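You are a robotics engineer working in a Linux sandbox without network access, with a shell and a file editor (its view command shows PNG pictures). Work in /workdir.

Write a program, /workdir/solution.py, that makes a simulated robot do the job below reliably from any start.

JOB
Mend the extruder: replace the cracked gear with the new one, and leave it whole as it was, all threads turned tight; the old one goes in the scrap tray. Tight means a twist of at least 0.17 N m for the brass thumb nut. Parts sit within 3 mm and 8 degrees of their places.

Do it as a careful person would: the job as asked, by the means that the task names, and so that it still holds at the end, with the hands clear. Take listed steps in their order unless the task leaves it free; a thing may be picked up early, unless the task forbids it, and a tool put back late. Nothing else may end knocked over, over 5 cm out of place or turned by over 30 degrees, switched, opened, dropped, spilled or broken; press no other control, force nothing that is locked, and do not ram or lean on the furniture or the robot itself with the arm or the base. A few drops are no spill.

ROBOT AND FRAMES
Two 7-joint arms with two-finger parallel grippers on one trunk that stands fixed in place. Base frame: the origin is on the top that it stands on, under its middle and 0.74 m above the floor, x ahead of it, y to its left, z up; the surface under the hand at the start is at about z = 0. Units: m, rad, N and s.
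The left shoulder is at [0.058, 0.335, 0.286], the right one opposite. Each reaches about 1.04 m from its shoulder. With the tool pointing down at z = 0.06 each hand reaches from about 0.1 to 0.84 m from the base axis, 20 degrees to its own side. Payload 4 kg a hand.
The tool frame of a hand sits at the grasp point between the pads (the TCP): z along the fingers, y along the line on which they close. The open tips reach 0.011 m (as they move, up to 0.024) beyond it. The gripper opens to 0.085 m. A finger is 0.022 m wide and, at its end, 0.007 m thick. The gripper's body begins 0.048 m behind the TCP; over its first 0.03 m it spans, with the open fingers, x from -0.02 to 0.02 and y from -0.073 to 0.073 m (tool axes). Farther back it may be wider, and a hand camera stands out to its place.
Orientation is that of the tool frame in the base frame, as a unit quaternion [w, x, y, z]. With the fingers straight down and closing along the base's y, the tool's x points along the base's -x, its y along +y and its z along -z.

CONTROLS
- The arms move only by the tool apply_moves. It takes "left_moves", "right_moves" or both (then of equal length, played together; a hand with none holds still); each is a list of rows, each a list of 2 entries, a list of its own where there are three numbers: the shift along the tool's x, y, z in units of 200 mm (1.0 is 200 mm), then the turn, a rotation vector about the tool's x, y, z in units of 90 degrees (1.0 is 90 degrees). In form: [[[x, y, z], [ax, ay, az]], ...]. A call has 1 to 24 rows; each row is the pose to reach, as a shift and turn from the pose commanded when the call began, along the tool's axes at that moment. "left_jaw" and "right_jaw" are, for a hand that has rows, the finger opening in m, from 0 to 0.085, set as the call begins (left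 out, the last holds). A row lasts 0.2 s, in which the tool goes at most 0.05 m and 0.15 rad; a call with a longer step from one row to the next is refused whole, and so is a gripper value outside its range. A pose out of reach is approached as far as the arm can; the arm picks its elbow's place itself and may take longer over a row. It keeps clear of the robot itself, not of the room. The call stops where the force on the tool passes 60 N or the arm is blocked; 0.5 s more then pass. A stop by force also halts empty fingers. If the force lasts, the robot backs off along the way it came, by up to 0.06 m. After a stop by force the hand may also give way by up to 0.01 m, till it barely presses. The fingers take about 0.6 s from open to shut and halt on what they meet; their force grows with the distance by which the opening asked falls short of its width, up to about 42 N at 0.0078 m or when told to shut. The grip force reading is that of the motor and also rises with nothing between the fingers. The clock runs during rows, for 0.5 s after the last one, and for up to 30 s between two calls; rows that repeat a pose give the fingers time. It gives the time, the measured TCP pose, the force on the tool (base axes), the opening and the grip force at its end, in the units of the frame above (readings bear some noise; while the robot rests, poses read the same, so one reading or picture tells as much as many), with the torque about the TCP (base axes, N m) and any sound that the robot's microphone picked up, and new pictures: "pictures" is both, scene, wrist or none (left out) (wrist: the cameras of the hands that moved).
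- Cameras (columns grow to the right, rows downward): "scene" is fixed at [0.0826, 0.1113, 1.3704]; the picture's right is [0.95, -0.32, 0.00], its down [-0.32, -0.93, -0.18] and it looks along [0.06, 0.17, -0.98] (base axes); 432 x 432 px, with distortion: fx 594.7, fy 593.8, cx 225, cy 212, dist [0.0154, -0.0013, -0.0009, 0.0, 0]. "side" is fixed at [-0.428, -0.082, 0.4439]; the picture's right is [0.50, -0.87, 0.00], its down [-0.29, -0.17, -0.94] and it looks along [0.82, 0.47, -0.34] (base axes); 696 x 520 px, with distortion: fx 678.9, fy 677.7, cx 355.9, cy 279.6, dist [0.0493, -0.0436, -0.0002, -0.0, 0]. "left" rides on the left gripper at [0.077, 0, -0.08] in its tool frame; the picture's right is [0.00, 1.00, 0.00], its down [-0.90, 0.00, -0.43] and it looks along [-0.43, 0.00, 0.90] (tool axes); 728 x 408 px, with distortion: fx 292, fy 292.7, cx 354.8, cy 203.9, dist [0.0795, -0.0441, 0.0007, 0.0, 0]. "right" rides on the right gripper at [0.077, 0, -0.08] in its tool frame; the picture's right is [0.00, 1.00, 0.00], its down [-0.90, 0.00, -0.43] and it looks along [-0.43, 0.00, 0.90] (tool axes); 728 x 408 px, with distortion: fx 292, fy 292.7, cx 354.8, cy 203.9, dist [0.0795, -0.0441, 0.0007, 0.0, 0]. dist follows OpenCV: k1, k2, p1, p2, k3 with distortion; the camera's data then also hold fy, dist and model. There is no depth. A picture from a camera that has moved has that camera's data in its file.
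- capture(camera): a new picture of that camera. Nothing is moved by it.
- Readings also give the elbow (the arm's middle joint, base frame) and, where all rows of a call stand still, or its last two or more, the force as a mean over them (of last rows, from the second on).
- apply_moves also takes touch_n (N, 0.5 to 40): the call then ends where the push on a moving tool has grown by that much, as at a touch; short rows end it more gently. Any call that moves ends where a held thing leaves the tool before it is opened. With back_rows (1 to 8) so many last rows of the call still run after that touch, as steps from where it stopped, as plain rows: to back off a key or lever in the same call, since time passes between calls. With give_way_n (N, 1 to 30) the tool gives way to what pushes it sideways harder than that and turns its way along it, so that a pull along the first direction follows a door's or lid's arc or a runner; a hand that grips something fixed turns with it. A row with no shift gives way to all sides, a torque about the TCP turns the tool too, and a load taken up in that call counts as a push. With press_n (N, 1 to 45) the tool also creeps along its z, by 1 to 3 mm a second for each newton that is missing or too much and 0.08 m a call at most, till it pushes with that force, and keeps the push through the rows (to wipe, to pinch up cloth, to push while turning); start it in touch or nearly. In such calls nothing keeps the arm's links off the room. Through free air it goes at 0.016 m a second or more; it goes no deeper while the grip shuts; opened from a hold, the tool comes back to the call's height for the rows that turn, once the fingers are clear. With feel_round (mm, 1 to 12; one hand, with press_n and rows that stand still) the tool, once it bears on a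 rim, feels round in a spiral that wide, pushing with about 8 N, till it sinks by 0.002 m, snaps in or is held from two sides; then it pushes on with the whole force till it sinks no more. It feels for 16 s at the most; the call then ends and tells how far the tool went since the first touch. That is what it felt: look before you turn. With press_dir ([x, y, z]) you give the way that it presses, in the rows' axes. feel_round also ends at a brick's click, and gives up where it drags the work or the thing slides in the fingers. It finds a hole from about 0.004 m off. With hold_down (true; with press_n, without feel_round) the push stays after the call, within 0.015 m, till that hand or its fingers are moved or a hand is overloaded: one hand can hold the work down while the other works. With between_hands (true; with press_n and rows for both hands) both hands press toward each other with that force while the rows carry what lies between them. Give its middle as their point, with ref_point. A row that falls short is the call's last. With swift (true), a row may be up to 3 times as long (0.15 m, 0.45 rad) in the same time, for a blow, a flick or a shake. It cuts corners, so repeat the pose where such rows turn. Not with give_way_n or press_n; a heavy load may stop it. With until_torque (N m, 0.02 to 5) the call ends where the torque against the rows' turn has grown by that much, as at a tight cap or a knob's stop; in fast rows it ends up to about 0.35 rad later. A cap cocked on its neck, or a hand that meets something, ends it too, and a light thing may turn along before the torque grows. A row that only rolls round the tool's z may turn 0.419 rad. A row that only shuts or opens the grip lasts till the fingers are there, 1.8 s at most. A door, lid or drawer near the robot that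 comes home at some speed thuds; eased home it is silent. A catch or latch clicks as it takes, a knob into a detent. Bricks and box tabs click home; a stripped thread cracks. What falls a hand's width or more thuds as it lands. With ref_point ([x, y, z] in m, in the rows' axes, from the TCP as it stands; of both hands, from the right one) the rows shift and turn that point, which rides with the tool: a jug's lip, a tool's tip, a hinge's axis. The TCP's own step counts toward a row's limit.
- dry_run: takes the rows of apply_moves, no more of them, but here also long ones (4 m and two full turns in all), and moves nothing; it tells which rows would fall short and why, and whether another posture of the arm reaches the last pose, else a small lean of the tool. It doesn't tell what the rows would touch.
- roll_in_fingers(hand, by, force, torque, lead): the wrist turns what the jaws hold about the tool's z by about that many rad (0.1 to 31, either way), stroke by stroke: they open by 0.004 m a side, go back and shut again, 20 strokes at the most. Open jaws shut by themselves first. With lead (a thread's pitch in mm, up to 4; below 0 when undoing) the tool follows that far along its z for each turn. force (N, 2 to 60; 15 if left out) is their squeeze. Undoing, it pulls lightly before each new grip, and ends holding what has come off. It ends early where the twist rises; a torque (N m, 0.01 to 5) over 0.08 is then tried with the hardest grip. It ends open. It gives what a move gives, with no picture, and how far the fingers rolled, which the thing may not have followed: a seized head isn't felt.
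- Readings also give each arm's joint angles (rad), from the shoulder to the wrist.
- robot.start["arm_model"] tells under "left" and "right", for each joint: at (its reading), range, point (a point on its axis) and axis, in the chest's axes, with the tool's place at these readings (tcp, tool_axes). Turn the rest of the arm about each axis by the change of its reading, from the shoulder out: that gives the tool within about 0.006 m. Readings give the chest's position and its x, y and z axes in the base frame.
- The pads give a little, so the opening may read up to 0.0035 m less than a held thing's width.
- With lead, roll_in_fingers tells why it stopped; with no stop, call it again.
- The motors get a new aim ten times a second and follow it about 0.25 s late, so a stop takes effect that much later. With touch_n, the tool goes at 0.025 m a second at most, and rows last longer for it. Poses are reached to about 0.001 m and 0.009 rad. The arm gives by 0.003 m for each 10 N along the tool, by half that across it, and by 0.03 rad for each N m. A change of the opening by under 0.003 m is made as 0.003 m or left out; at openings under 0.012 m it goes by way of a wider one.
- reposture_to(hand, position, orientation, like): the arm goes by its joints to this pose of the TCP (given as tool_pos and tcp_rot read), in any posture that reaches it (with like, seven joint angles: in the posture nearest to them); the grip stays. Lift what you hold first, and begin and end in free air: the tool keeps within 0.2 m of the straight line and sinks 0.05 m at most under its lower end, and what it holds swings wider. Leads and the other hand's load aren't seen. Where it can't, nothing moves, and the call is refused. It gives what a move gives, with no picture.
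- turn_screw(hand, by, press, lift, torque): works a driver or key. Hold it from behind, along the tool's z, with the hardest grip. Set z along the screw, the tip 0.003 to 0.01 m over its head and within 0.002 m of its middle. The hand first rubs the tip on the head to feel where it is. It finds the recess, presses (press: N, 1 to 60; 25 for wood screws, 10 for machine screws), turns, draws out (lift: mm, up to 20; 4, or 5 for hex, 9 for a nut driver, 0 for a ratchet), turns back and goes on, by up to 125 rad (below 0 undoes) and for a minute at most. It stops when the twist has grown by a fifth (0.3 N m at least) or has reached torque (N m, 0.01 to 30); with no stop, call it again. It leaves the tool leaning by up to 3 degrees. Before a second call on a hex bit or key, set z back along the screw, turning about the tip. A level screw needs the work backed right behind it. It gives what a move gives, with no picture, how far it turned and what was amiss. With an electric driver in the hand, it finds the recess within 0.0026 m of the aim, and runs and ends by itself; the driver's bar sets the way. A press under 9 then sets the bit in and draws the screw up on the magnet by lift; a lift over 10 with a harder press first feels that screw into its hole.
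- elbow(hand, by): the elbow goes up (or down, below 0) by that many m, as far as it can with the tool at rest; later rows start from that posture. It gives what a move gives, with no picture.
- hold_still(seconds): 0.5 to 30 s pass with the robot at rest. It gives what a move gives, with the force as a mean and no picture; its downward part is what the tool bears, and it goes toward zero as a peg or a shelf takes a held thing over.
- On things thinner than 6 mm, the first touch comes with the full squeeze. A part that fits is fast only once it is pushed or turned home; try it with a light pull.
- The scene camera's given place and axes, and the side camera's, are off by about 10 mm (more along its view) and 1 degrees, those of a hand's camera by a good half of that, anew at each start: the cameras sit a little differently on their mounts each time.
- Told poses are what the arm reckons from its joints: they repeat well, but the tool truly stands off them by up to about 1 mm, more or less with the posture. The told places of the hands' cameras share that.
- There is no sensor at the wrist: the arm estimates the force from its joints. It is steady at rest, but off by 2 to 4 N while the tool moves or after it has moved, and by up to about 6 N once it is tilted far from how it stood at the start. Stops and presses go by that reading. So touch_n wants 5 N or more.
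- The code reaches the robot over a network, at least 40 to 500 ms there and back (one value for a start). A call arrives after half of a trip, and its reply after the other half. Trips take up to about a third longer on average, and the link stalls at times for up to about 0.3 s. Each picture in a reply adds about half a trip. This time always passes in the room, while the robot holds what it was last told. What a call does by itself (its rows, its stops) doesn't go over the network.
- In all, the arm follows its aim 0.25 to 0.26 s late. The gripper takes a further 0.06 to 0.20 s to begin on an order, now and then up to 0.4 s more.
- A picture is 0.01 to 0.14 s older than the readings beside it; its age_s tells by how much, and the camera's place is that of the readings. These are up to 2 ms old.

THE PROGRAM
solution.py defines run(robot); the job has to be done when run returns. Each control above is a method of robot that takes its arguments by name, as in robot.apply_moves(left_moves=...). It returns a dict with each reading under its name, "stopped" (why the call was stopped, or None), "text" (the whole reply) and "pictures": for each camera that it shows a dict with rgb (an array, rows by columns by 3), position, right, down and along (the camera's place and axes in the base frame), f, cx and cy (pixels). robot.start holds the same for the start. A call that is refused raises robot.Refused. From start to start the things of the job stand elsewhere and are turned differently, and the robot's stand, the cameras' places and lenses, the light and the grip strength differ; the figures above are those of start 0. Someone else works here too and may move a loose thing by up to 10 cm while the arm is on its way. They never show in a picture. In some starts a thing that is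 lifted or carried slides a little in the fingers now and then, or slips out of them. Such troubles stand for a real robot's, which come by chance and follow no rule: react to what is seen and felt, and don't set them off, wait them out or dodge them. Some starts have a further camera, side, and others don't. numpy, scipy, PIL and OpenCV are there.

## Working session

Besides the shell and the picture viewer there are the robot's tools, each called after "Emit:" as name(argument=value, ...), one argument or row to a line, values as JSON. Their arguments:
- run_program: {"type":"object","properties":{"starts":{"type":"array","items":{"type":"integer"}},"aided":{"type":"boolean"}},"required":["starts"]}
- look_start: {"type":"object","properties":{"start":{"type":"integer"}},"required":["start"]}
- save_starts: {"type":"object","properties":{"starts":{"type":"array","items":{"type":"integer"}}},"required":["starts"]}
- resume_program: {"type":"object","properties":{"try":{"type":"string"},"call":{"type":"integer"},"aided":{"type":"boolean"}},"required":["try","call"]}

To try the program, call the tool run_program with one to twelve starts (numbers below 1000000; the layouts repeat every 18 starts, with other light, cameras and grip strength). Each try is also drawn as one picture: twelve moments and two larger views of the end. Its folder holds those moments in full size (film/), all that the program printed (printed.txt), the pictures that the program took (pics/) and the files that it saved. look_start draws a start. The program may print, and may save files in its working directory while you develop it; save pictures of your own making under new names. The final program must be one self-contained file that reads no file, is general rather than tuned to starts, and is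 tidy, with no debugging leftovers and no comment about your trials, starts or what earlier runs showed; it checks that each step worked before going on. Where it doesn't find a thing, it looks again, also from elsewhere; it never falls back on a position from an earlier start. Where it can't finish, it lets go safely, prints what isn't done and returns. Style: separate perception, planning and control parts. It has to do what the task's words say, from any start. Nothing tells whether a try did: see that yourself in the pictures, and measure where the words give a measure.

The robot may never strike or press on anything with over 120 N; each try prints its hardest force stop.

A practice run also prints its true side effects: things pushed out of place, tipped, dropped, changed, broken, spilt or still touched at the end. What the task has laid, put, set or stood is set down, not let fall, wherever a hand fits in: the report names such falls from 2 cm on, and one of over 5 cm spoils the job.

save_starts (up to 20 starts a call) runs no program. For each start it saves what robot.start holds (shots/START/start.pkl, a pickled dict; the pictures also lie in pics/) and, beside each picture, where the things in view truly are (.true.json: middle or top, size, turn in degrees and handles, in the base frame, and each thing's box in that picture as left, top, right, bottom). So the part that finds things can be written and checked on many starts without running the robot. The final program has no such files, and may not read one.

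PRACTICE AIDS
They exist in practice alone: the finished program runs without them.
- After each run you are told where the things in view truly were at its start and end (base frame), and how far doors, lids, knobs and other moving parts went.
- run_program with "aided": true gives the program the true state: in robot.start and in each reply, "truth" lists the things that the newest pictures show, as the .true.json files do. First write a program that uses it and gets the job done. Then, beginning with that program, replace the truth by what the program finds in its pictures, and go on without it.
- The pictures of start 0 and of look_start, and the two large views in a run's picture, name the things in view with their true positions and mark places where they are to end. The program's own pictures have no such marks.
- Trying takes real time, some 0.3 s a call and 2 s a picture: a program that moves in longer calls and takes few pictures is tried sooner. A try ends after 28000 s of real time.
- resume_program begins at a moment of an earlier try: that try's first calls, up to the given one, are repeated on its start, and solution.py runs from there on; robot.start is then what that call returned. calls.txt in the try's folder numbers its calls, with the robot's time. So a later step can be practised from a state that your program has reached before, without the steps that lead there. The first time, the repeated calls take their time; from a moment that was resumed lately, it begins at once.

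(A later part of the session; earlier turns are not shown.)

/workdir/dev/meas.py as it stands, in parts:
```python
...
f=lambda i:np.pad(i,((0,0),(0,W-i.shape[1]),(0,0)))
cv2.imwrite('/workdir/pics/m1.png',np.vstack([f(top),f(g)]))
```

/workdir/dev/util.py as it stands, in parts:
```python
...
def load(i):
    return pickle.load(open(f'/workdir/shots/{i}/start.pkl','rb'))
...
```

View /workdir/runs/015_start0/film.png

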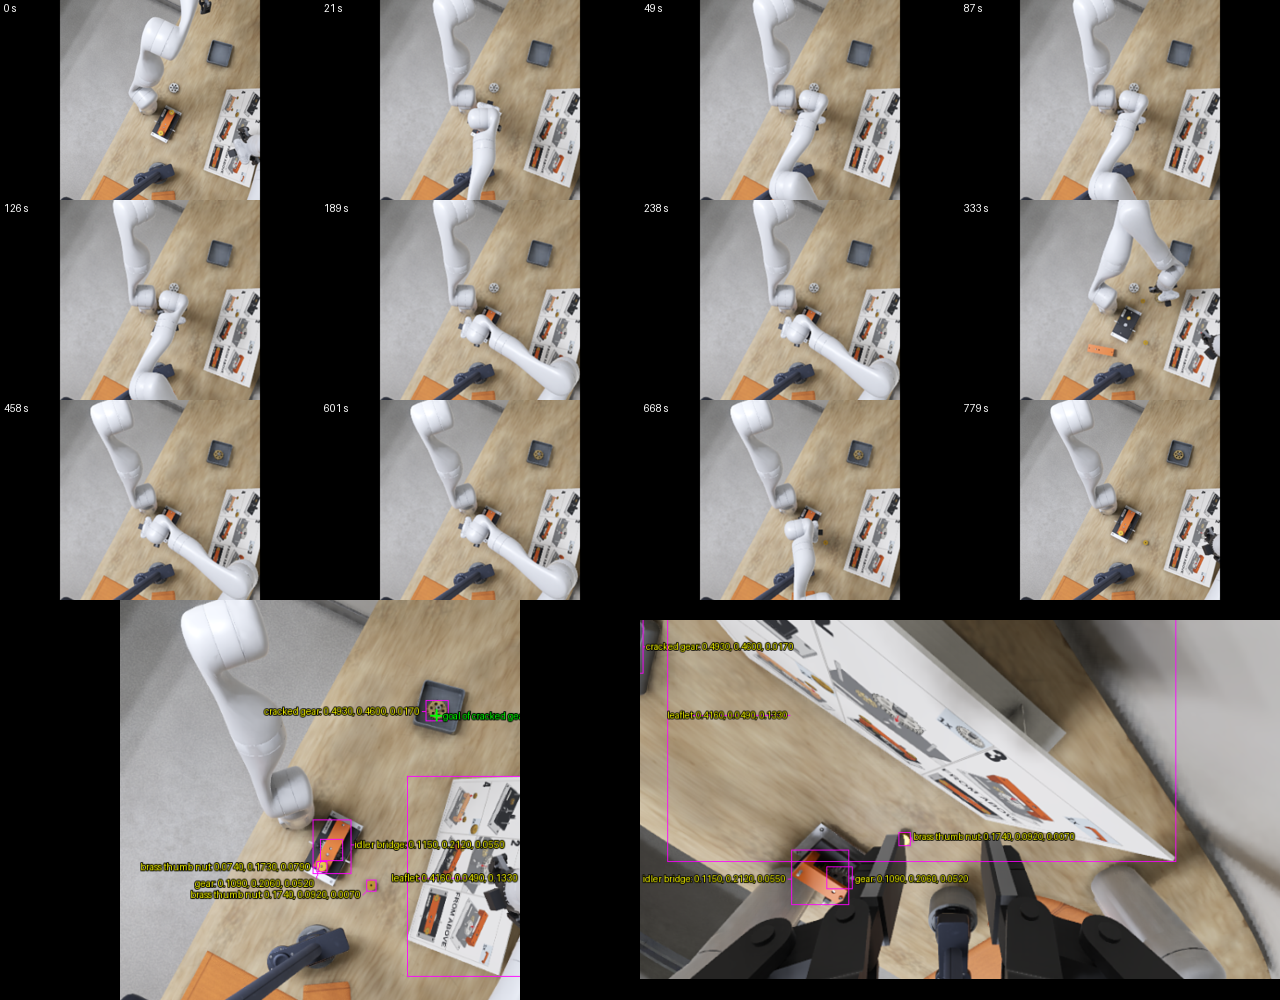

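```bash
cd /workdir && awk '/^#266 /,0' runs/015_start0/printed.txt | grep -v "unwind" | sed -e 's/held_twist<_ht2<tighten<put_nut_on n0 {.seconds.: 0.5}//; s/ l-\?0\.[0-9] / /; s/ o0\./ o./; s/(right hand): the torque.*//; s/p\[[^]]*\]//; s/F\[[^]]*\]//; s/T\[[^,]*, [^,]*, /Tz /; s/<put_nut_on//; s/<held_twist<_ht2<tighten//' | cut -c1-120 | head -150
```

```text
#266 t517.3 r wind n12 {'right_jaw': 0.022}  y-51.4 o.0244  Tz 0.05] q7 -2.02  
#267 t518.6 hold_still   y-51.4 o.0244  Tz 0.0] q7 -2.02  
#268 t519.5 r set_jaw n1 {'right_jaw': 0.035}  y-51.4 o.0356  Tz 0.0] q7 -2.02  
#269 t520.6 hold_still   y-51.4 o.0356  Tz 0.0] q7 -2.02  
   twist 0.00
#271 t528.4 r wind n12 {'right_jaw': 0.022}  y-51.8 o.0239  Tz 0.03] q7 -2.02  
#272 t529.5 hold_still   y-51.8 o.0239  Tz -0.04] q7 -2.02  
#273 t530.6 r set_jaw n1 {'right_jaw': 0.035}  y-51.8 o.0351  Tz -0.16] q7 -2.02  
#274 t531.7 hold_still   y-51.8 o.0351  Tz -0.16] q7 -2.02  
   twist 0.12
#276 t534.8 r set_jaw<tighten n1 {'right_jaw': 0.0}  y-16.4 o.0237  Tz -0.08] q7 -1.72  
#277 t536.0 r tighten n14 {'until_torque': 0.3}  y-20.4 o.0237  Tz -0.12] q7 -1.78 STOP stopped in row 3 
#278 t537.1 hold_still   y-20.2 o.0237  Tz 0.07] q7 -1.78  
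#279 t538.1 r set_jaw n1 {'right_jaw': 0.035}  y-20.2 o.0349  Tz 0.04] q7 -1.78  
#280 t539.2 hold_still   y-20.2 o.0349  Tz 0.04] q7 -1.78  
   twist 0.03
#282 t541.7 r set_jaw<tighten n1 {'right_jaw': 0.0}  y-16.6 o.0237  Tz 0.02] q7 -1.73  
#283 t543.5 r tighten n14 {'until_torque': 0.3}  y-23.1 o.0237  Tz -0.06] q7 -1.82 STOP stopped in row 4 
#284 t544.5 hold_still   y-22.8 o.0237  Tz -0.04] q7 -1.81  
#285 t545.5 r set_jaw n1 {'right_jaw': 0.035}  y-22.8 o.0349  Tz -0.04] q7 -1.81  
#286 t546.6 hold_still   y-22.8 o.0349  Tz -0.04] q7 -1.81  
   twist 0.00
#288 t549.2 r set_jaw<tighten n1 {'right_jaw': 0.0}  y-16.6 o.0239  Tz -0.01] q7 -1.73  
#289 t550.6 r tighten n14 {'until_torque': 0.3}  y-21.7 o.0237  Tz -0.15] q7 -1.80 STOP stopped in row 3 
#290 t551.7 hold_still   y-21.6 o.0237  Tz -0.14] q7 -1.79  
#291 t552.8 r set_jaw n1 {'right_jaw': 0.035}  y-21.6 o.0349  Tz -0.05] q7 -1.79  
#292 t553.9 hold_still   y-21.6 o.0349  Tz -0.06] q7 -1.79  
   twist -0.08
#294 t561.4 r wind n12 {'right_jaw': 0.022}  y-52.0 o.0237  Tz 0.09] q7 -2.00  
#295 t562.5 hold_still   y-52.2 o.0237  Tz 0.08] q7 -2.01  
#296 t563.5 r set_jaw n1 {'right_jaw': 0.035}  y-52.2 o.0349  Tz -0.07] q7 -2.01  
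#297 t564.6 hold_still   y-52.2 o.0349  Tz -0.08] q7 -2.01  
   twist 0.16
#299 t567.5 r set_jaw<tighten n1 {'right_jaw': 0.0}  y-16.9 o.0239  Tz -0.16] q7 -1.72  
#300 t568.9 r tighten n14 {'until_torque': 0.3}  y-22.4 o.0237  Tz -0.08] q7 -1.79 STOP stopped in row 3 
#301 t570.0 hold_still   y-22.3 o.0237  Tz 0.0] q7 -1.79  
#302 t571.0 r set_jaw n1 {'right_jaw': 0.035}  y-22.3 o.0349  Tz 0.01] q7 -1.79  
#303 t572.1 hold_still   y-22.3 o.0349  Tz 0.01] q7 -1.79  
   twist -0.01
#305 t574.8 r set_jaw<tighten n1 {'right_jaw': 0.0}  y-16.6 o.0239  Tz -0.2] q7 -1.70  
#306 t575.9 r tighten n14 {'until_torque': 0.3}  y-20.5 o.0237  Tz -0.39] q7 -1.77 STOP stopped in row 3 
#307 t577.0 hold_still   y-20.2 o.0237  Tz -0.23] q7 -1.77  
#308 t578.0 r set_jaw n1 {'right_jaw': 0.035}  y-20.2 o.0349  Tz -0.01] q7 -1.76  
#309 t579.1 hold_still   y-20.2 o.0349  Tz -0.01] q7 -1.76  
   twist -0.22
#311 t581.7 r set_jaw<tighten n1 {'right_jaw': 0.0}  y-16.3 o.0239  Tz -0.08] q7 -1.70  
#312 t583.1 r tighten n14 {'until_torque': 0.3}  y-22.0 o.0237  Tz -0.1] q7 -1.79 STOP stopped in row 3 
#313 t584.2 hold_still   y-21.9 o.0237  Tz 0.02] q7 -1.79  
#314 t585.2 r set_jaw n1 {'right_jaw': 0.035}  y-21.9 o.0349  Tz -0.01] q7 -1.79  
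#315 t586.3 hold_still   y-21.9 o.0349  Tz 0.0] q7 -1.79  
   twist 0.02
#317 t593.7 r wind n12 {'right_jaw': 0.022}  y-51.6 o.0237  Tz -0.1] q7 -2.02  
#318 t594.8 hold_still   y-51.7 o.0237  Tz -0.12] q7 -2.02  
#319 t595.8 r set_jaw n1 {'right_jaw': 0.035}  y-51.8 o.0349  Tz 0.02] q7 -2.02  
#320 t596.9 hold_still   y-51.7 o.0349  Tz 0.03] q7 -2.02  
   twist -0.15
#322 t604.7 r wind n12 {'right_jaw': 0.022}  y-51.5 o.0237  Tz 0.01] q7 -2.01  
#323 t605.8 hold_still   y-51.5 o.0237  Tz -0.06] q7 -2.01  
#324 t607.0 r set_jaw n1 {'right_jaw': 0.035}  y-51.4 o.0351  Tz -0.09] q7 -2.00  
#325 t608.1 hold_still   y-51.4 o.0351  Tz -0.09] q7 -2.00  
   twist 0.03
#327 t615.8 r wind n12 {'right_jaw': 0.022}  y-51.6 o.0237  Tz -0.02] q7 -2.00  
#328 t616.9 hold_still   y-51.7 o.0237  Tz 0.05] q7 -2.00  
#329 t617.9 r set_jaw n1 {'right_jaw': 0.035}  y-51.7 o.0349  Tz -0.08] q7 -2.00  
#330 t619.0 hold_still   y-51.7 o.0349  Tz -0.08] q7 -2.00  
   twist 0.13
#332 t621.9 r set_jaw<tighten n1 {'right_jaw': 0.0}  y-16.6 o.0239  Tz -0.17] q7 -1.72  
#333 t623.1 r tighten n14 {'until_torque': 0.3}  y-21.6 o.0237  Tz -0.16] q7 -1.78 STOP stopped in row 4 
#334 t624.2 hold_still   y-21.3 o.0237  Tz -0.12] q7 -1.78  
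#335 t625.2 r set_jaw n1 {'right_jaw': 0.035}  y-21.3 o.0349  Tz -0.07] q7 -1.78  
#336 t626.3 hold_still   y-21.3 o.0349  Tz -0.07] q7 -1.78  
   twist -0.05
#338 t628.9 r set_jaw<tighten n1 {'right_jaw': 0.0}  y-16.3 o.0239  Tz -0.25] q7 -1.71  
#339 t630.1 r tighten n14 {'until_torque': 0.3}  y-20.3 o.0237  Tz -0.23] q7 -1.77 STOP stopped in row 3 
#340 t631.2 hold_still   y-20.0 o.0237  Tz -0.08] q7 -1.76  
#341 t632.2 r set_jaw n1 {'right_jaw': 0.035}  y-19.5 o.0349  Tz -0.01] q7 -1.76  
#342 t633.2 hold_still   y-19.5 o.0349  Tz 0.0] q7 -1.76  
   twist -0.08
#344 t635.9 r set_jaw<tighten n1 {'right_jaw': 0.0}  y-16.2 o.0239  Tz -0.1] q7 -1.71  
#345 t637.5 r tighten n14 {'until_torque': 0.3}  y-24.0 o.0237  Tz -0.17] q7 -1.82 STOP stopped in row 4 
#346 t638.6 hold_still   y-23.8 o.0237  Tz -0.07] q7 -1.82  
#347 t639.8 r set_jaw n1 {'right_jaw': 0.035}  y-23.8 o.0349  Tz -0.05] q7 -1.82  
#348 t640.9 hold_still   y-23.8 o.0349  Tz -0.05] q7 -1.82  
   twist -0.02
#350 t648.4 r wind n12 {'right_jaw': 0.022}  y-51.8 o.0237  Tz 0.12] q7 -2.01  
#351 t649.5 hold_still   y-51.8 o.0237  Tz 0.03] q7 -2.01  
#352 t650.5 r set_jaw n1 {'right_jaw': 0.035}  y-51.8 o.0351  Tz -0.19] q7 -2.02  
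#353 t651.6 hold_still   y-51.8 o.0351  Tz -0.19] q7 -2.02  
   twist 0.22
#355 t656.0 r set_jaw<tighten n1 {'right_jaw': 0.0}  y-16.8 o.0239  Tz -0.09] q7 -1.72  
#356 t657.2 r tighten n14 {'until_torque': 0.3}  y-20.6 o.0237  Tz -0.19] q7 -1.77 STOP stopped in row 3 
#357 t658.2 hold_still   y-20.3 o.0237  Tz -0.13] q7 -1.77  
#358 t659.4 r set_jaw n1 {'right_jaw': 0.035}  y-20.3 o.0349  Tz -0.01] q7 -1.77  
#359 t660.5 hold_still   y-20.3 o.0349  Tz -0.01] q7 -1.77  
   twist -0.12
#361 t663.2 r set_jaw<tighten n1 {'right_jaw': 0.0}  y-16.3 o.0239  Tz -0.27] q7 -1.72  
#362 t664.4 r tighten n14 {'until_torque': 0.3}  y-21.0 o.0237  Tz -0.19] q7 -1.78 STOP stopped in row 3 
#363 t665.5 hold_still   y-20.7 o.0237  Tz -0.07] q7 -1.77  
#364 t666.5 r set_jaw n1 {'right_jaw': 0.035}  y-20.7 o.0349  Tz -0.02] q7 -1.77  
#365 t667.5 hold_still   y-20.7 o.0349  Tz -0.02] q7 -1.77  
   twist -0.05
#367 t670.1 r set_jaw<tighten n1 {'right_jaw': 0.0}  y-16.3 o.0239  Tz -0.03] q7 -1.71  
#368 t671.5 r tighten n14 {'until_torque': 0.3}  y-23.5 o.0237  Tz -0.16] q7 -1.82 STOP stopped in row 4 
#369 t672.6 hold_still   y-23.2 o.0237  Tz -0.06] q7 -1.81  
#370 t673.8 r set_jaw n1 {'right_jaw': 0.035}  y-23.2 o.0349  Tz -0.03] q7 -1.81  
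#371 t674.9 hold_still   y-23.2 o.0349  Tz -0.02] q7 -1.81  
   twist -0.04
#373 t682.2 r wind n12 {'right_jaw': 0.022}  y-51.8 o.0237  Tz 0.11] q7 -1.99  
#374 t683.3 hold_still   y-52.0 o.0237  Tz 0.02] q7 -2.00  
#375 t684.9 r set_jaw n1 {'right_jaw': 0.035}  y-52.0 o.0349  Tz -0.06] q7 -2.00  
#376 t686.0 hold_still   y-52.0 o.0349  Tz -0.06] q7 -2.00  
   twist 0.08
#378 t689.0 r set_jaw<tighten n1 {'right_jaw': 0.0}  y-16.6 o.0239  Tz -0.18] q7 -1.70  
#379 t690.4 r tighten n14 {'until_torque': 0.3}  y-22.7 o.0237  Tz -0.26] q7 -1.79 STOP stopped in row 4 
#380 t691.5 hold_still   y-22.6 o.0237  Tz -0.14] q7 -1.79  
#381 t692.5 r set_jaw n1 {'right_jaw': 0.035}  y-22.5 o.0349  Tz -0.08] q7 -1.79  
#382 t693.5 hold_still   y-22.5 o.0349  Tz -0.08] q7 -1.79  
   twist -0.06
#384 t696.2 r set_jaw<tighten n1 {'right_jaw': 0.0}  y-16.6 o.0239  Tz -0.12] q7 -1.70  
#385 t697.8 r tighten n14 {'until_torque': 0.3}  y-23.7 o.0237  Tz 0.0] q7 -1.80 STOP stopped in row 4 
#386 t698.8 hold_still   y-23.7 o.0237  Tz 0.02] q7 -1.80  
#387 t699.8 r set_jaw n1 {'right_jaw': 0.035}  y-23.7 o.0349  Tz 0.0] q7 -1.80  
#388 t701.0 hold_still   y-23.7 o.0349  Tz 0.0] q7 -1.80  
   twist 0.02
#390 t703.6 r set_jaw<tighten n1 {'right_jaw': 0.0}  y-16.9 o.0239  Tz -0.18] q7 -1.70  
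#391 t704.9 r tighten n14 {'until_torque': 0.3}  y-21.6 o.0237  Tz -0.23] q7 -1.77 STOP stopped in row 4 
#392 t706.0 hold_still   y-21.3 o.0237  Tz -0.14] q7 -1.77  
#393 t707.0 r set_jaw n1 {'right_jaw': 0.035}  y-21.3 o.0349  Tz -0.1] q7 -1.77  
#394 t708.1 hold_still   y-21.3 o.0349  Tz -0.1] q7 -1.77  
   twist -0.04
#396 t715.5 r wind n12 {'right_jaw': 0.022}  y-51.8 o.0237  Tz 0.14] q7 -2.00  
#397 t716.6 hold_still   y-51.8 o.0237  Tz 0.07] q7 -2.00  
#398 t717.6 r set_jaw n1 {'right_jaw': 0.035}  y-51.5 o.0349  Tz -0.05] q7 -1.99  
#399 t718.7 hold_still   y-51.4 o.0349  Tz -0.05] q7 -1.99  
   twist 0.12
#401 t721.3 r set_jaw<tighten n1 {'right_jaw': 0.0}  y-16.6 o.0239  Tz -0.07] q7 -1.70  
#402 t722.4 r tighten n14 {'until_torque': 0.3}  y-20.8 o.0237  Tz -0.41] q7 -1.77 STOP stopped in row 3 
#403 t723.5 hold_still   y-20.5 o.0237  Tz -0.29] q7 -1.76  
#404 t724.5 r set_jaw n1 {'right_jaw': 0.035}  y-20.5 o.0349  Tz -0.14] q7 -1.76  
#405 t725.6 hold_still   y-20.5 o.0349  Tz -0.14] q7 -1.76  
   twist -0.15
#407 t728.3 r set_jaw<tighten n1 {'right_jaw': 0.0}  y-16.1 o.0239  Tz -0.14] q7 -1.70  
#408 t729.7 r tighten n14 {'until_torque': 0.3}  y-23.8 o.0237  Tz -0.2] q7 -1.81 STOP stopped in row 4 
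#409 t730.8 hold_still   y-23.4 o.0237  Tz -0.12] q7 -1.81  
#410 t731.8 r set_jaw n1 {'right_jaw': 0.035}  y-23.4 o.0349  Tz -0.07] q7 -1.81  
#411 t732.9 hold_still   y-23.4 o.0349  Tz -0.06] q7 -1.81  
   twist -0.06
#413 t735.5 r set_jaw<tighten n1 {'right_jaw': 0.0}  y-16.7 o.0239  Tz -0.2] q7 -1.71  
#414 t736.9 r tighten n14 {'until_torque': 0.3}  y-22.7 o.0237  Tz -0.2] q7 -1.78 STOP stopped in row 4 
#415 t738.0 hold_still   y-22.4 o.0237  Tz -0.16] q7 -1.78  
```

```bash
cd /workdir && ls runs; for r in 007 008 009 010; do echo == $r; cut -c1-260 runs/${r}_start0/printed.txt | tail -42; done
```

```text
002_start2
003_start0
004_start0
005_start0
006_start0
007_start0
008_start0
009_start0
010_start0
011_start0
012_start0
013_start0
014_start0
015_start0
== 007
spin 100 az -172 [0.0731 0.1745 0.1297] F [0.0, -0.6, 0.2] T [0.16, -0.09, 0.05] 0.0237 41.4 None 257.3
spin 100 az 107 [0.0739 0.1731 0.1299] F [-0.8, -0.6, -0.7] T [0.22, -0.18, -0.13] 0.0237 42.3 None 259.3
right at [0.0736 0.1734 0.1298] err [-0.4 -0.1 20.3] ang 31.3 q [ 1.972  0.717  0.702  1.573 -0.485  1.044  0.712] F [0.4, -0.3, 0.6] open 0.0237 t 260.2
right at [0.0737 0.1734 0.1296] err [-0.3 -0.1 20.1] ang 31.29 q [ 1.972  0.717  0.702  1.573 -0.485  1.044  0.712] F [0.3, -0.2, 0.6] open 0.0237 t 261.0
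t: 263.3 | right_tool_pos: [0.0741, 0.1734, 0.114] | right_force: [-2.6, 0.1, 1.2] | right_mean force: [-0.9, -0.37, 0.16] | right_torque: [0.15, -0.52, 0.08] | right_opening: 0.0237 | right_gripper_force: 41.9 | right_joint angles: [1.962, 0.738, 0.682, 1.59,
[([0.156, 0.25, 0.078], -137.0, 0), ([0.074, 0.173, 0.093], 151.0, 2)]
spin 150 az -44 [0.0741 0.1732 0.1141] F [-1.4, -0.9, -0.7] T [0.26, -0.22, 0.02] 0.0237 19.9 None 267.5
[([0.156, 0.25, 0.078], -137.0, 0), ([0.074, 0.173, 0.093], 1.0, 2)]
spin -150 az 107 [0.0744 0.1739 0.1137] F [-0.1, -0.6, -1.7] T [0.13, -0.02, 0.02] 0.034 0.1 None 271.0
spin 150 az -44 [0.074  0.1731 0.1139] F [-0.8, -1.0, -1.8] T [0.32, -0.27, -0.06] 0.022 0.0 None 274.2
[([0.156, 0.25, 0.078], -137.0, 0), ([0.074, 0.173, 0.083], -38.0, 0)]
spin -150 az 107 [0.0743 0.1741 0.1131] F [0.7, -1.5, 0.1] T [0.34, 0.1, 0.0] 0.034 0.1 None 277.9
spin 150 az 30 [0.0728 0.173  0.1134] F [0.0, -0.8, 0.7] T [0.41, -0.03, -0.03] 0.022 0.6 stopped in row 7 (right hand): the torque grew by the amount asked; the commanded pose is now the measured one 280.5
[([0.156, 0.25, 0.078], -137.0, 0), ([0.074, 0.173, 0.083], -77.0, 0)]
t: 280.5 | right_tool_pos: [0.0728, 0.173, 0.1134] | right_force: [0.0, -0.8, 0.7] | right_torque: [0.41, -0.03, -0.03] | right_opening: 0.022 | right_gripper_force: 0.6 | right_joint angles: [1.679, 0.665, 0.208, 1.583, -0.145, 0.918, -0.897] | right joints a
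real 34.05825066566467
== 008
right at [0.073  0.1735 0.1133] err [-0.3  0.4 -0.3] ang 0.28 q [ 1.576  0.658  0.052  1.585 -0.038  0.899 -0.459] F [2.1, -1.3, -1.2] open 0.034 t 283.1
right at [0.074  0.1727 0.1042] err [ 0.  -0.8  0.2] ang 0.1 q [ 1.573  0.67   0.051  1.597 -0.04   0.876 -0.459] F [2.0, -3.3, -0.2] open 0.034 t 283.9
right at [0.0743 0.1741 0.1043] err [0.3 0.6 0.3] ang 0.43 q [ 1.573  0.672  0.052  1.592 -0.042  0.878 -0.464] F [0.1, -1.5, 0.2] open 0.034 t 284.7
spin 160 az -100.7 [0.0741 0.1726 0.1041] F [0.6, -2.7, 0.1] T [0.15, -0.01, 0.0] 0.0237 19.7 None 288.5 [] [([0.074, 0.173, 0.083], 124.0, 0)]
spin -160 az 59.9 [0.0751 0.1744 0.1037] F [0.6, -0.7, -1.6] T [0.24, 0.08, -0.07] 0.034 0.0 None 291.8 [] 
spin 160 az -100.5 [0.0746 0.1745 0.1025] F [2.7, -1.7, -0.6] T [0.42, 0.05, -0.15] 0.0237 17.8 None 294.9 [] [([0.074, 0.173, 0.082], -27.0, 0)]
spin -160 az 59.9 [0.0747 0.1741 0.1038] F [1.4, 0.6, -1.4] T [0.16, 0.28, -0.04] 0.034 0.1 None 298.4 [] 
spin 160 az -100.6 [0.0745 0.1742 0.1025] F [-0.4, -3.0, -0.8] T [0.13, -0.08, -0.06] 0.0237 18.6 None 301.8 [] [([0.074, 0.173, 0.082], -177.0, 0)]
spin -160 az 59.7 [0.0746 0.1741 0.1029] F [-0.4, -0.8, -0.7] T [0.18, 0.0, 0.1] 0.034 0.0 None 305.2 [] 
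spin 160 az -100.6 [0.0745 0.1737 0.1016] F [1.0, -2.0, -1.7] T [0.38, -0.06, -0.04] 0.0237 18.3 None 308.2 [] [([0.074, 0.173, 0.082], 33.0, 0)]
spin -160 az 59.7 [0.075  0.1747 0.1025] F [0.9, -0.1, 0.5] T [0.06, 0.16, -0.01] 0.034 0.0 None 311.7 [] 
spin 160 az -100.3 [0.0742 0.1734 0.1009] F [1.6, -2.0, 0.2] T [-0.01, -0.11, -0.07] 0.0237 17.5 None 314.9 [] [([0.074, 0.173, 0.081], -116.0, 0)]
spin -160 az 59.8 [0.0741 0.1743 0.1026] F [-0.1, 0.1, -0.9] T [-0.07, -0.11, -0.07] 0.034 0.1 None 318.2 [] 
spin 160 az -100.6 [0.0743 0.1735 0.101 ] F [0.6, -3.9, 1.5] T [0.34, -0.14, -0.07] 0.0237 18.2 None 321.4 [] [([0.074, 0.173, 0.081], 94.0, 0)]
spin -160 az 59.8 [0.0746 0.1743 0.1015] F [0.4, -0.3, -0.8] T [0.21, 0.04, -0.04] 0.034 0.0 None 324.8 [] 
spin 160 az -100.3 [0.0742 0.1743 0.1008] F [-0.4, -1.9, -0.5] T [0.29, -0.07, 0.03] 0.0237 18.3 None 328.1 [] [([0.074, 0.173, 0.081], -57.0, 0)]
spin -160 az 60.0 [0.0745 0.1739 0.1011] F [-0.6, -0.4, -1.1] T [0.03, -0.14, -0.12] 0.034 0.1 None 331.4 [] 
spin 160 az -100.9 [0.0743 0.1728 0.1004] F [1.0, -5.0, 0.0] T [0.18, 0.16, -0.09] 0.0244 20.1 None 334.6 [] [([0.074, 0.173, 0.08], 143.0, 0)]
spin -160 az 60.1 [0.074  0.1746 0.1012] F [0.5, 0.2, -0.3] T [0.02, 0.13, -0.01] 0.0344 0.0 None 338.5 [] 
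spin 160 az -100.5 [0.0744 0.1727 0.1   ] F [1.0, -4.6, 0.4] T [0.06, -0.08, -0.12] 0.0239 20.1 None 342.0 [] [([0.074, 0.173, 0.08], -17.0, 0)]
spin -160 az 59.8 [0.0743 0.1741 0.1008] F [-0.1, -0.8, -0.5] T [0.17, 0.0, 0.06] 0.0344 0.0 None 345.8 [] 
spin 160 az -100.7 [0.0743 0.1727 0.1002] F [0.3, -4.5, -0.2] T [0.12, 0.05, -0.01] 0.0237 19.7 None 349.2 [] [([0.074, 0.173, 0.08], -177.0, 0)]
spin -160 az 59.9 [0.0748 0.1746 0.1005] F [-0.1, -1.0, -1.1] T [0.46, -0.11, -0.13] 0.034 0.1 None 353.4 [] 
spin 160 az -100.4 [0.0743 0.1728 0.0996] F [2.1, -6.5, 0.2] T [0.23, 0.05, -0.09] 0.0239 19.5 None 356.8 [] [([0.074, 0.173, 0.079], 27.0, 0)]
spin -160 az 59.7 [0.0751 0.1742 0.0998] F [-0.8, -1.4, 0.4] T [0.36, -0.2, 0.0] 0.0344 0.0 None 360.8 [] 
spin 160 az -100.8 [0.0742 0.1725 0.099 ] F [0.7, -3.9, -1.2] T [0.1, -0.11, 0.04] 0.0244 20.0 None 364.4 [] [([0.074, 0.173, 0.079], -134.0, 0)]
spin -160 az 59.8 [0.0744 0.1743 0.0991] F [-0.4, -1.2, -0.4] T [0.39, -0.12, 0.01] 0.0344 0.1 None 367.7 [] 
right at [0.0744 0.1732 0.0988] err [ 0.4 -0.3 -0.3] ang 0.42 q [ 1.026  0.904 -0.937  1.569  0.789  1.091 -1.119] F [-0.5, 0.4, -0.4] open 0.0344 t 368.5
jaw 0.0 0.0237 41.3 F [-0.5, 0.5, -0.2] None 369.7
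spin 20 az 39.9 [0.0745 0.1733 0.0988] F [2.5, 0.0, 0.0] T [0.19, 0.41, -0.15] 0.0237 41.7 None 370.5 [] [([0.074, 0.173, 0.079], -154.0, 0)]
spin 20 az 20.0 [0.0744 0.1732 0.0987] F [2.6, 0.1, 0.4] T [0.25, 0.4, 0.0] 0.0237 41.9 None 372.1 [] [([0.074, 0.173, 0.079], -174.0, 0)]
spin 20 az -0.0 [0.0744 0.1732 0.0987] F [0.3, 1.6, -2.7] T [0.25, 0.17, 0.05] 0.0237 42.1 None 372.9 [] [([0.074, 0.173, 0.079], 166.0, 0)]
spin 20 az -20.1 [0.0744 0.1733 0.0987] F [1.8, 0.6, 1.6] T [0.21, 0.27, -0.26] 0.0237 41.8 None 374.5 [] [([0.074, 0.173, 0.079], 146.0, 0)]
spin 20 az -39.9 [0.0744 0.1733 0.0987] F [0.5, 2.0, -1.5] T [0.18, 0.06, 0.02] 0.0237 41.7 None 375.4 [] [([0.074, 0.173, 0.079], 126.0, 0)]
spin 20 az -60.3 [0.0745 0.1732 0.0987] F [1.1, 1.0, 1.9] T [0.05, 0.1, -0.13] 0.0237 41.7 None 376.3 [] [([0.074, 0.173, 0.079], 106.0, 0)]
spin 20 az -80.3 [0.0745 0.1732 0.0987] F [0.3, 1.4, -2.4] T [0.0, 0.05, -0.21] 0.0237 41.9 None 377.2 [] [([0.074, 0.173, 0.079], 86.0, 0)]
spin 20 az -100.2 [0.0745 0.1732 0.0986] F [0.2, 0.5, -3.1] T [0.13, 0.06, -0.03] 0.0237 41.8 None 378.2 [] [([0.074, 0.173, 0.079], 66.0, 0)]
t: 378.2 | right_tool_pos: [0.0745, 0.1732, 0.0986] | right_force: [0.2, 0.5, -3.1] | right_torque: [0.13, 0.06, -0.03] | right_opening: 0.0237 | right_gripper_force: 41.8 | right_joint angles: [1.934, 0.75, 0.654, 1.616, -0.532, 0.96, -2.845] | right joints a
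real 139.8146104812622
== 009
    still [0.3, -0.11, -0.25] [('right_mean force', [-0.34, -0.06, -1.17])]
spin 20 az -100.0 [0.0743 0.1733 0.0995] F [-0.8, -0.4, 0.7] T [0.17, -0.26, -0.03] 0.0244 20.0 None 432.3 [] [([0.074, 0.173, 0.079], -7.0, 0)]
    still [0.14, -0.28, -0.15] [('right_mean force', [-0.87, -0.82, 0.95])]
spin -160 az 60.0 [0.074  0.1733 0.0998] F [-1.7, -0.3, 1.4] T [0.1, -0.36, -0.08] 0.0344 0.1 None 437.4 [] 
jaw 0.0 0.0239 41.9 F [-0.4, 0.7, 1.8] None 438.6
spin 20 az 40.2 [0.0741 0.1731 0.099 ] F [-0.3, -1.0, 0.3] T [0.17, -0.15, -0.02] 0.0239 41.6 None 439.4 [] [([0.074, 0.173, 0.078], -13.0, 0)]
    still [0.3, -0.07, -0.02] [('right_mean force', [-1.15, -1.61, 0.57])]
spin 20 az 20.6 [0.0744 0.1733 0.0988] F [-0.2, -1.1, -0.2] T [0.34, -0.06, 0.4] 0.0239 41.2 None 441.8 [] [([0.074, 0.173, 0.078], -19.0, 0)]
    still [0.09, -0.12, 0.16] [('right_mean force', [-0.4, -0.62, 0.13])]
spin 20 az -0.2 [0.0738 0.1733 0.0987] F [0.0, 0.4, -0.3] T [0.4, 0.09, -0.12] 0.0239 41.9 None 445.0 [] [([0.074, 0.173, 0.078], -19.0, 0)]
    still [-0.01, -0.05, -0.16] [('right_mean force', [0.32, 0.29, -0.34])]
spin 20 az -19.6 [0.0728 0.1738 0.0989] F [-0.3, 0.5, -2.5] T [0.31, 0.11, 0.17] 0.0244 41.0 None 447.4 [] [([0.074, 0.173, 0.078], -21.0, 0)]
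    still [0.12, 0.2, 0.03] [('right_mean force', [-1.09, 0.67, -2.51])]
spin 20 az -39.4 [0.0744 0.1731 0.0997] F [1.1, -1.7, 0.0] T [0.58, -0.05, 0.36] 0.0239 41.9 None 449.9 [] [([0.074, 0.173, 0.078], -21.0, 0)]
    still [0.61, -0.21, 0.23] [('right_mean force', [2.23, -2.8, -0.04])]
spin 20 az -60.0 [0.0741 0.1738 0.0997] F [2.0, -0.1, -0.7] T [0.22, -0.19, -0.07] 0.0239 41.4 None 452.5 [] [([0.074, 0.173, 0.078], -22.0, 0)]
    still [0.38, -0.21, -0.32] [('right_mean force', [1.56, 1.36, -0.68])]
spin 20 az -79.7 [0.0743 0.173  0.1   ] F [1.0, -0.7, -0.6] T [0.42, -0.27, 0.19] 0.0244 41.9 None 455.0 [] [([0.074, 0.173, 0.078], -22.0, 0)]
    still [0.34, -0.11, -0.14] [('right_mean force', [1.27, -0.99, -0.42])]
spin 20 az -99.5 [0.0743 0.1734 0.0999] F [4.0, -0.4, 0.1] T [0.45, 0.04, 0.29] 0.0237 41.7 None 457.8 [] [([0.074, 0.173, 0.078], -22.0, 0)]
    still [0.52, 0.14, 0.0] [('right_mean force', [3.73, -0.26, 0.19])]
t: 459.5
left_tool_pos: [0.3908, 0.5998, 0.3775]
left_tcp_rot: [0.0, 0.0, 1.0, 0.0]
left_force: [0.0, -0.1, 0.2]
left_mean force: [-0.01, -0.08, 0.13]
left_torque: [0.0, -0.03, 0.02]
left_opening: 0.0853
left_gripper_force: 0.0
left_joint angles: [-0.391, 0.276, 0.417, 1.326, -0.11, 1.562, -2.347]
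left_elbow: [0.166, 0.38, 0.6901]
right_tool_pos: [0.0742, 0.1734, 0.0999]
right_tcp_rot: [0.001, -0.643, 0.766, 0.0]
right_force: [3.7, -0.3, 0.2]
right_mean force: [3.73, -0.26, 0.19]
right_torque: [0.52, 0.14, 0.0]
right_opening: 0.0237
right_gripper_force: 42.0
right_joint angles: [1.936, 0.747, 0.651, 1.616, -0.524, 0.96, -2.85]
right_elbow: [-0.0371, -0.058, 0.592]
chest position: [-0.0001, -0.0, 0.2856]
chest axes: [[1.0, 0.0, 0.0], [0.0, 1.0, 0.0], [0.0, 0.0, 1.0]]
== 010
spin -80 az -20.2 [0.074  0.1736 0.1004] F [0.6, 1.1, 0.9] T [0.01, 0.0, -0.16] 0.0336 0.1 None 462.8 [] 
right at [0.0739 0.1725 0.0984] err [-0.3 -0.7 -0.1] ang 0.23 q [ 1.325  0.719 -0.354  1.587  0.298  0.895 -2.136] F [-1.9, -0.4, 0.9] open 0.0336 t 463.6
jaw 0.0 0.0244 41.9 F [1.1, 0.7, 0.0] None 464.8
spin -50 az 29.7 [0.0738 0.173  0.0983] F [1.4, -0.9, 2.3] T [0.16, -0.4, -0.23] 0.0237 41.2 None 466.1 [] 
loosened ([0.074, 0.173, 0.079], 12.0, 0)
0.17  | right_gripper_force: 0.1 | right_joint angles: [1.143, 0.798, -0.67, 1.583, 0.567, 0.962, -1.775] | fingers rolled: 0.209 | strokes: 2 | stopped: the twist at the wrist rose to the torque asked for ([0.074, 0.173, 0.079], -3.0, 0)
right at [0.0746 0.1735 0.0979] err [ 0.4  0.3 -0.6] ang 0.26 q [ 1.152  0.796 -0.667  1.58   0.569  0.97  -1.778] F [1.7, -1.6, -0.6] open 0.0364 t 479.2
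right at [0.073  0.1729 0.0989] err [-1.2 -0.3  0.4] ang 0.36 q [ 1.223  0.752 -0.527  1.588  0.442  0.922 -2.257] F [0.8, 0.8, -0.1] open 0.0364 t 480.8
jaw 0.0 0.0237 41.4 F [0.8, 3.2, 1.0] None 482.0
spin -50 az 30.1 [0.0737 0.1729 0.0992] F [3.6, -1.3, 1.1] T [0.34, 0.24, 0.03] 0.0237 41.9 None 483.3 [] 
loosened ([0.074, 0.173, 0.079], 46.0, 0)
0.3 | right_gripper_force: 0.1 | right_joint angles: [1.047, 0.873, -0.874, 1.578, 0.737, 1.049, -1.602] | fingers rolled: 0.716 | strokes: 2 | stopped: the twist at the wrist rose to the torque asked for ([0.074, 0.173, 0.078], -15.0, 0)
right at [0.0743 0.1732 0.099 ] err [0.1 0.  0.5] ang 0.36 q [ 1.047  0.873 -0.874  1.578  0.737  1.049 -1.602] F [0.5, -1.6, 0.1] open 0.0356 t 497.6
right at [0.0735 0.173  0.0977] err [-0.7 -0.2 -0.8] ang 0.22 q [ 1.161  0.789 -0.649  1.585  0.555  0.958 -2.346] F [-0.4, 0.0, -0.2] open 0.0356 t 499.6
jaw 0.0 0.0244 41.9 F [-0.2, -0.6, 0.5] None 501.0
spin -50 az 30.3 [0.0743 0.1737 0.0975] F [-0.4, 0.1, 0.2] T [0.48, -0.33, -0.1] 0.0237 41.9 None 502.2 [] 
loosened ([0.074, 0.173, 0.079], 15.0, 0)
0.6 .46] | right_torque: [0.42, -0.14, 0.09] | right_opening: 0.036 | right_gripper_force: 0.0 | right_joint angles: [1.485, 0.689, -0.091, 1.599, 0.08, 0.859, -1.995] | fingers rolled: 3.002 | strokes: 3 ([0.074, 0.173, 0.078], -21.0, 0)
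right at [0.0744 0.1732 0.0987] err [0.2 0.  0.2] ang 0.26 q [ 1.485  0.684 -0.091  1.597  0.08   0.864 -1.993] F [-1.6, -2.8, -0.7] open 0.036 t 523.4
right at [0.0745 0.1735 0.0988] err [0.3 0.3 0.3] ang 0.37 q [ 1.47   0.688 -0.106  1.592  0.08   0.867 -1.951] F [0.0, -1.5, 0.5] open 0.036 t 524.2
jaw 0.0 0.0244 41.1 F [0.4, -1.7, 2.4] None 525.6
spin -40 az 20.2 [0.0745 0.1736 0.099 ] F [2.6, 1.5, 0.4] T [0.1, -0.17, -0.05] 0.0237 42.2 None 526.6 [] 
loosened ([0.074, 0.173, 0.079], 3.0, 0)
6.8 -7.0 [0.14, 0.03, -0.01] [-0.04, -0.03, -0.04] twist 0.09
1.6 -12.0 [0.14, 0.23, 0.05] [0.02, 0.02, 0.01] twist 0.123
-3.3 -15.0 [0.16, 0.0, 0.14] [-0.09, -0.09, -0.09] twist 0.19
-8.1 -18.0 [0.22, 0.18, 0.16] [0.0, 0.0, 0.0] twist 0.187
-13.1 -19.0 [0.05, 0.05, 0.14] [-0.09, -0.09, -0.09] twist 0.17
-18.2 -19.0 [0.1, 0.02, -0.05] [-0.02, -0.01, -0.01] twist 0.037
-23.5 -19.0 [-0.16, -0.25, -0.13] [-0.14, -0.14, -0.15] twist -0.037
-29.0 -19.0 [-0.25, -0.21, -0.32] [-0.07, -0.07, -0.08] twist -0.187
-33.5 -19.0 [-0.04, -0.01, -0.01] [-0.08, -0.09, -0.09] twist 0.067
```

```bash
cd /workdir && cat > dev/see.py <<'EOF'
# see.py RUN N [N...] : crops of saved wrist views
import sys,pickle,cv2,numpy as np
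run=sys.argv[1]; ims=[]
full='full' in sys.argv
for n in [a for a in sys.argv[2:] if a!='full']:
    d=pickle.load(open('/workdir/runs/%s/v%03d.pkl'%(run,int(n)),'rb')); im=np.asarray(d['picture']['rgb'])[:,:,::-1]
    im=im.copy() if full else cv2.resize(im[170:330,275:435],None,fx=3,fy=3,interpolation=cv2.INTER_CUBIC)
    cv2.putText(im,n,(5,20),0,.7,(0,0,255),2); ims.append(im)
cols=2 if full else 3
while len(ims)%cols: ims.append(np.zeros_like(ims[0]))
cv2.imwrite('/workdir/pics/m1.png',np.vstack([np.hstack(ims[i:i+cols]) for i in range(0,len(ims),cols)]))
EOF
python dev/see.py 015_start0 65 105 237 241 211 226
```

```text
(no output)
```

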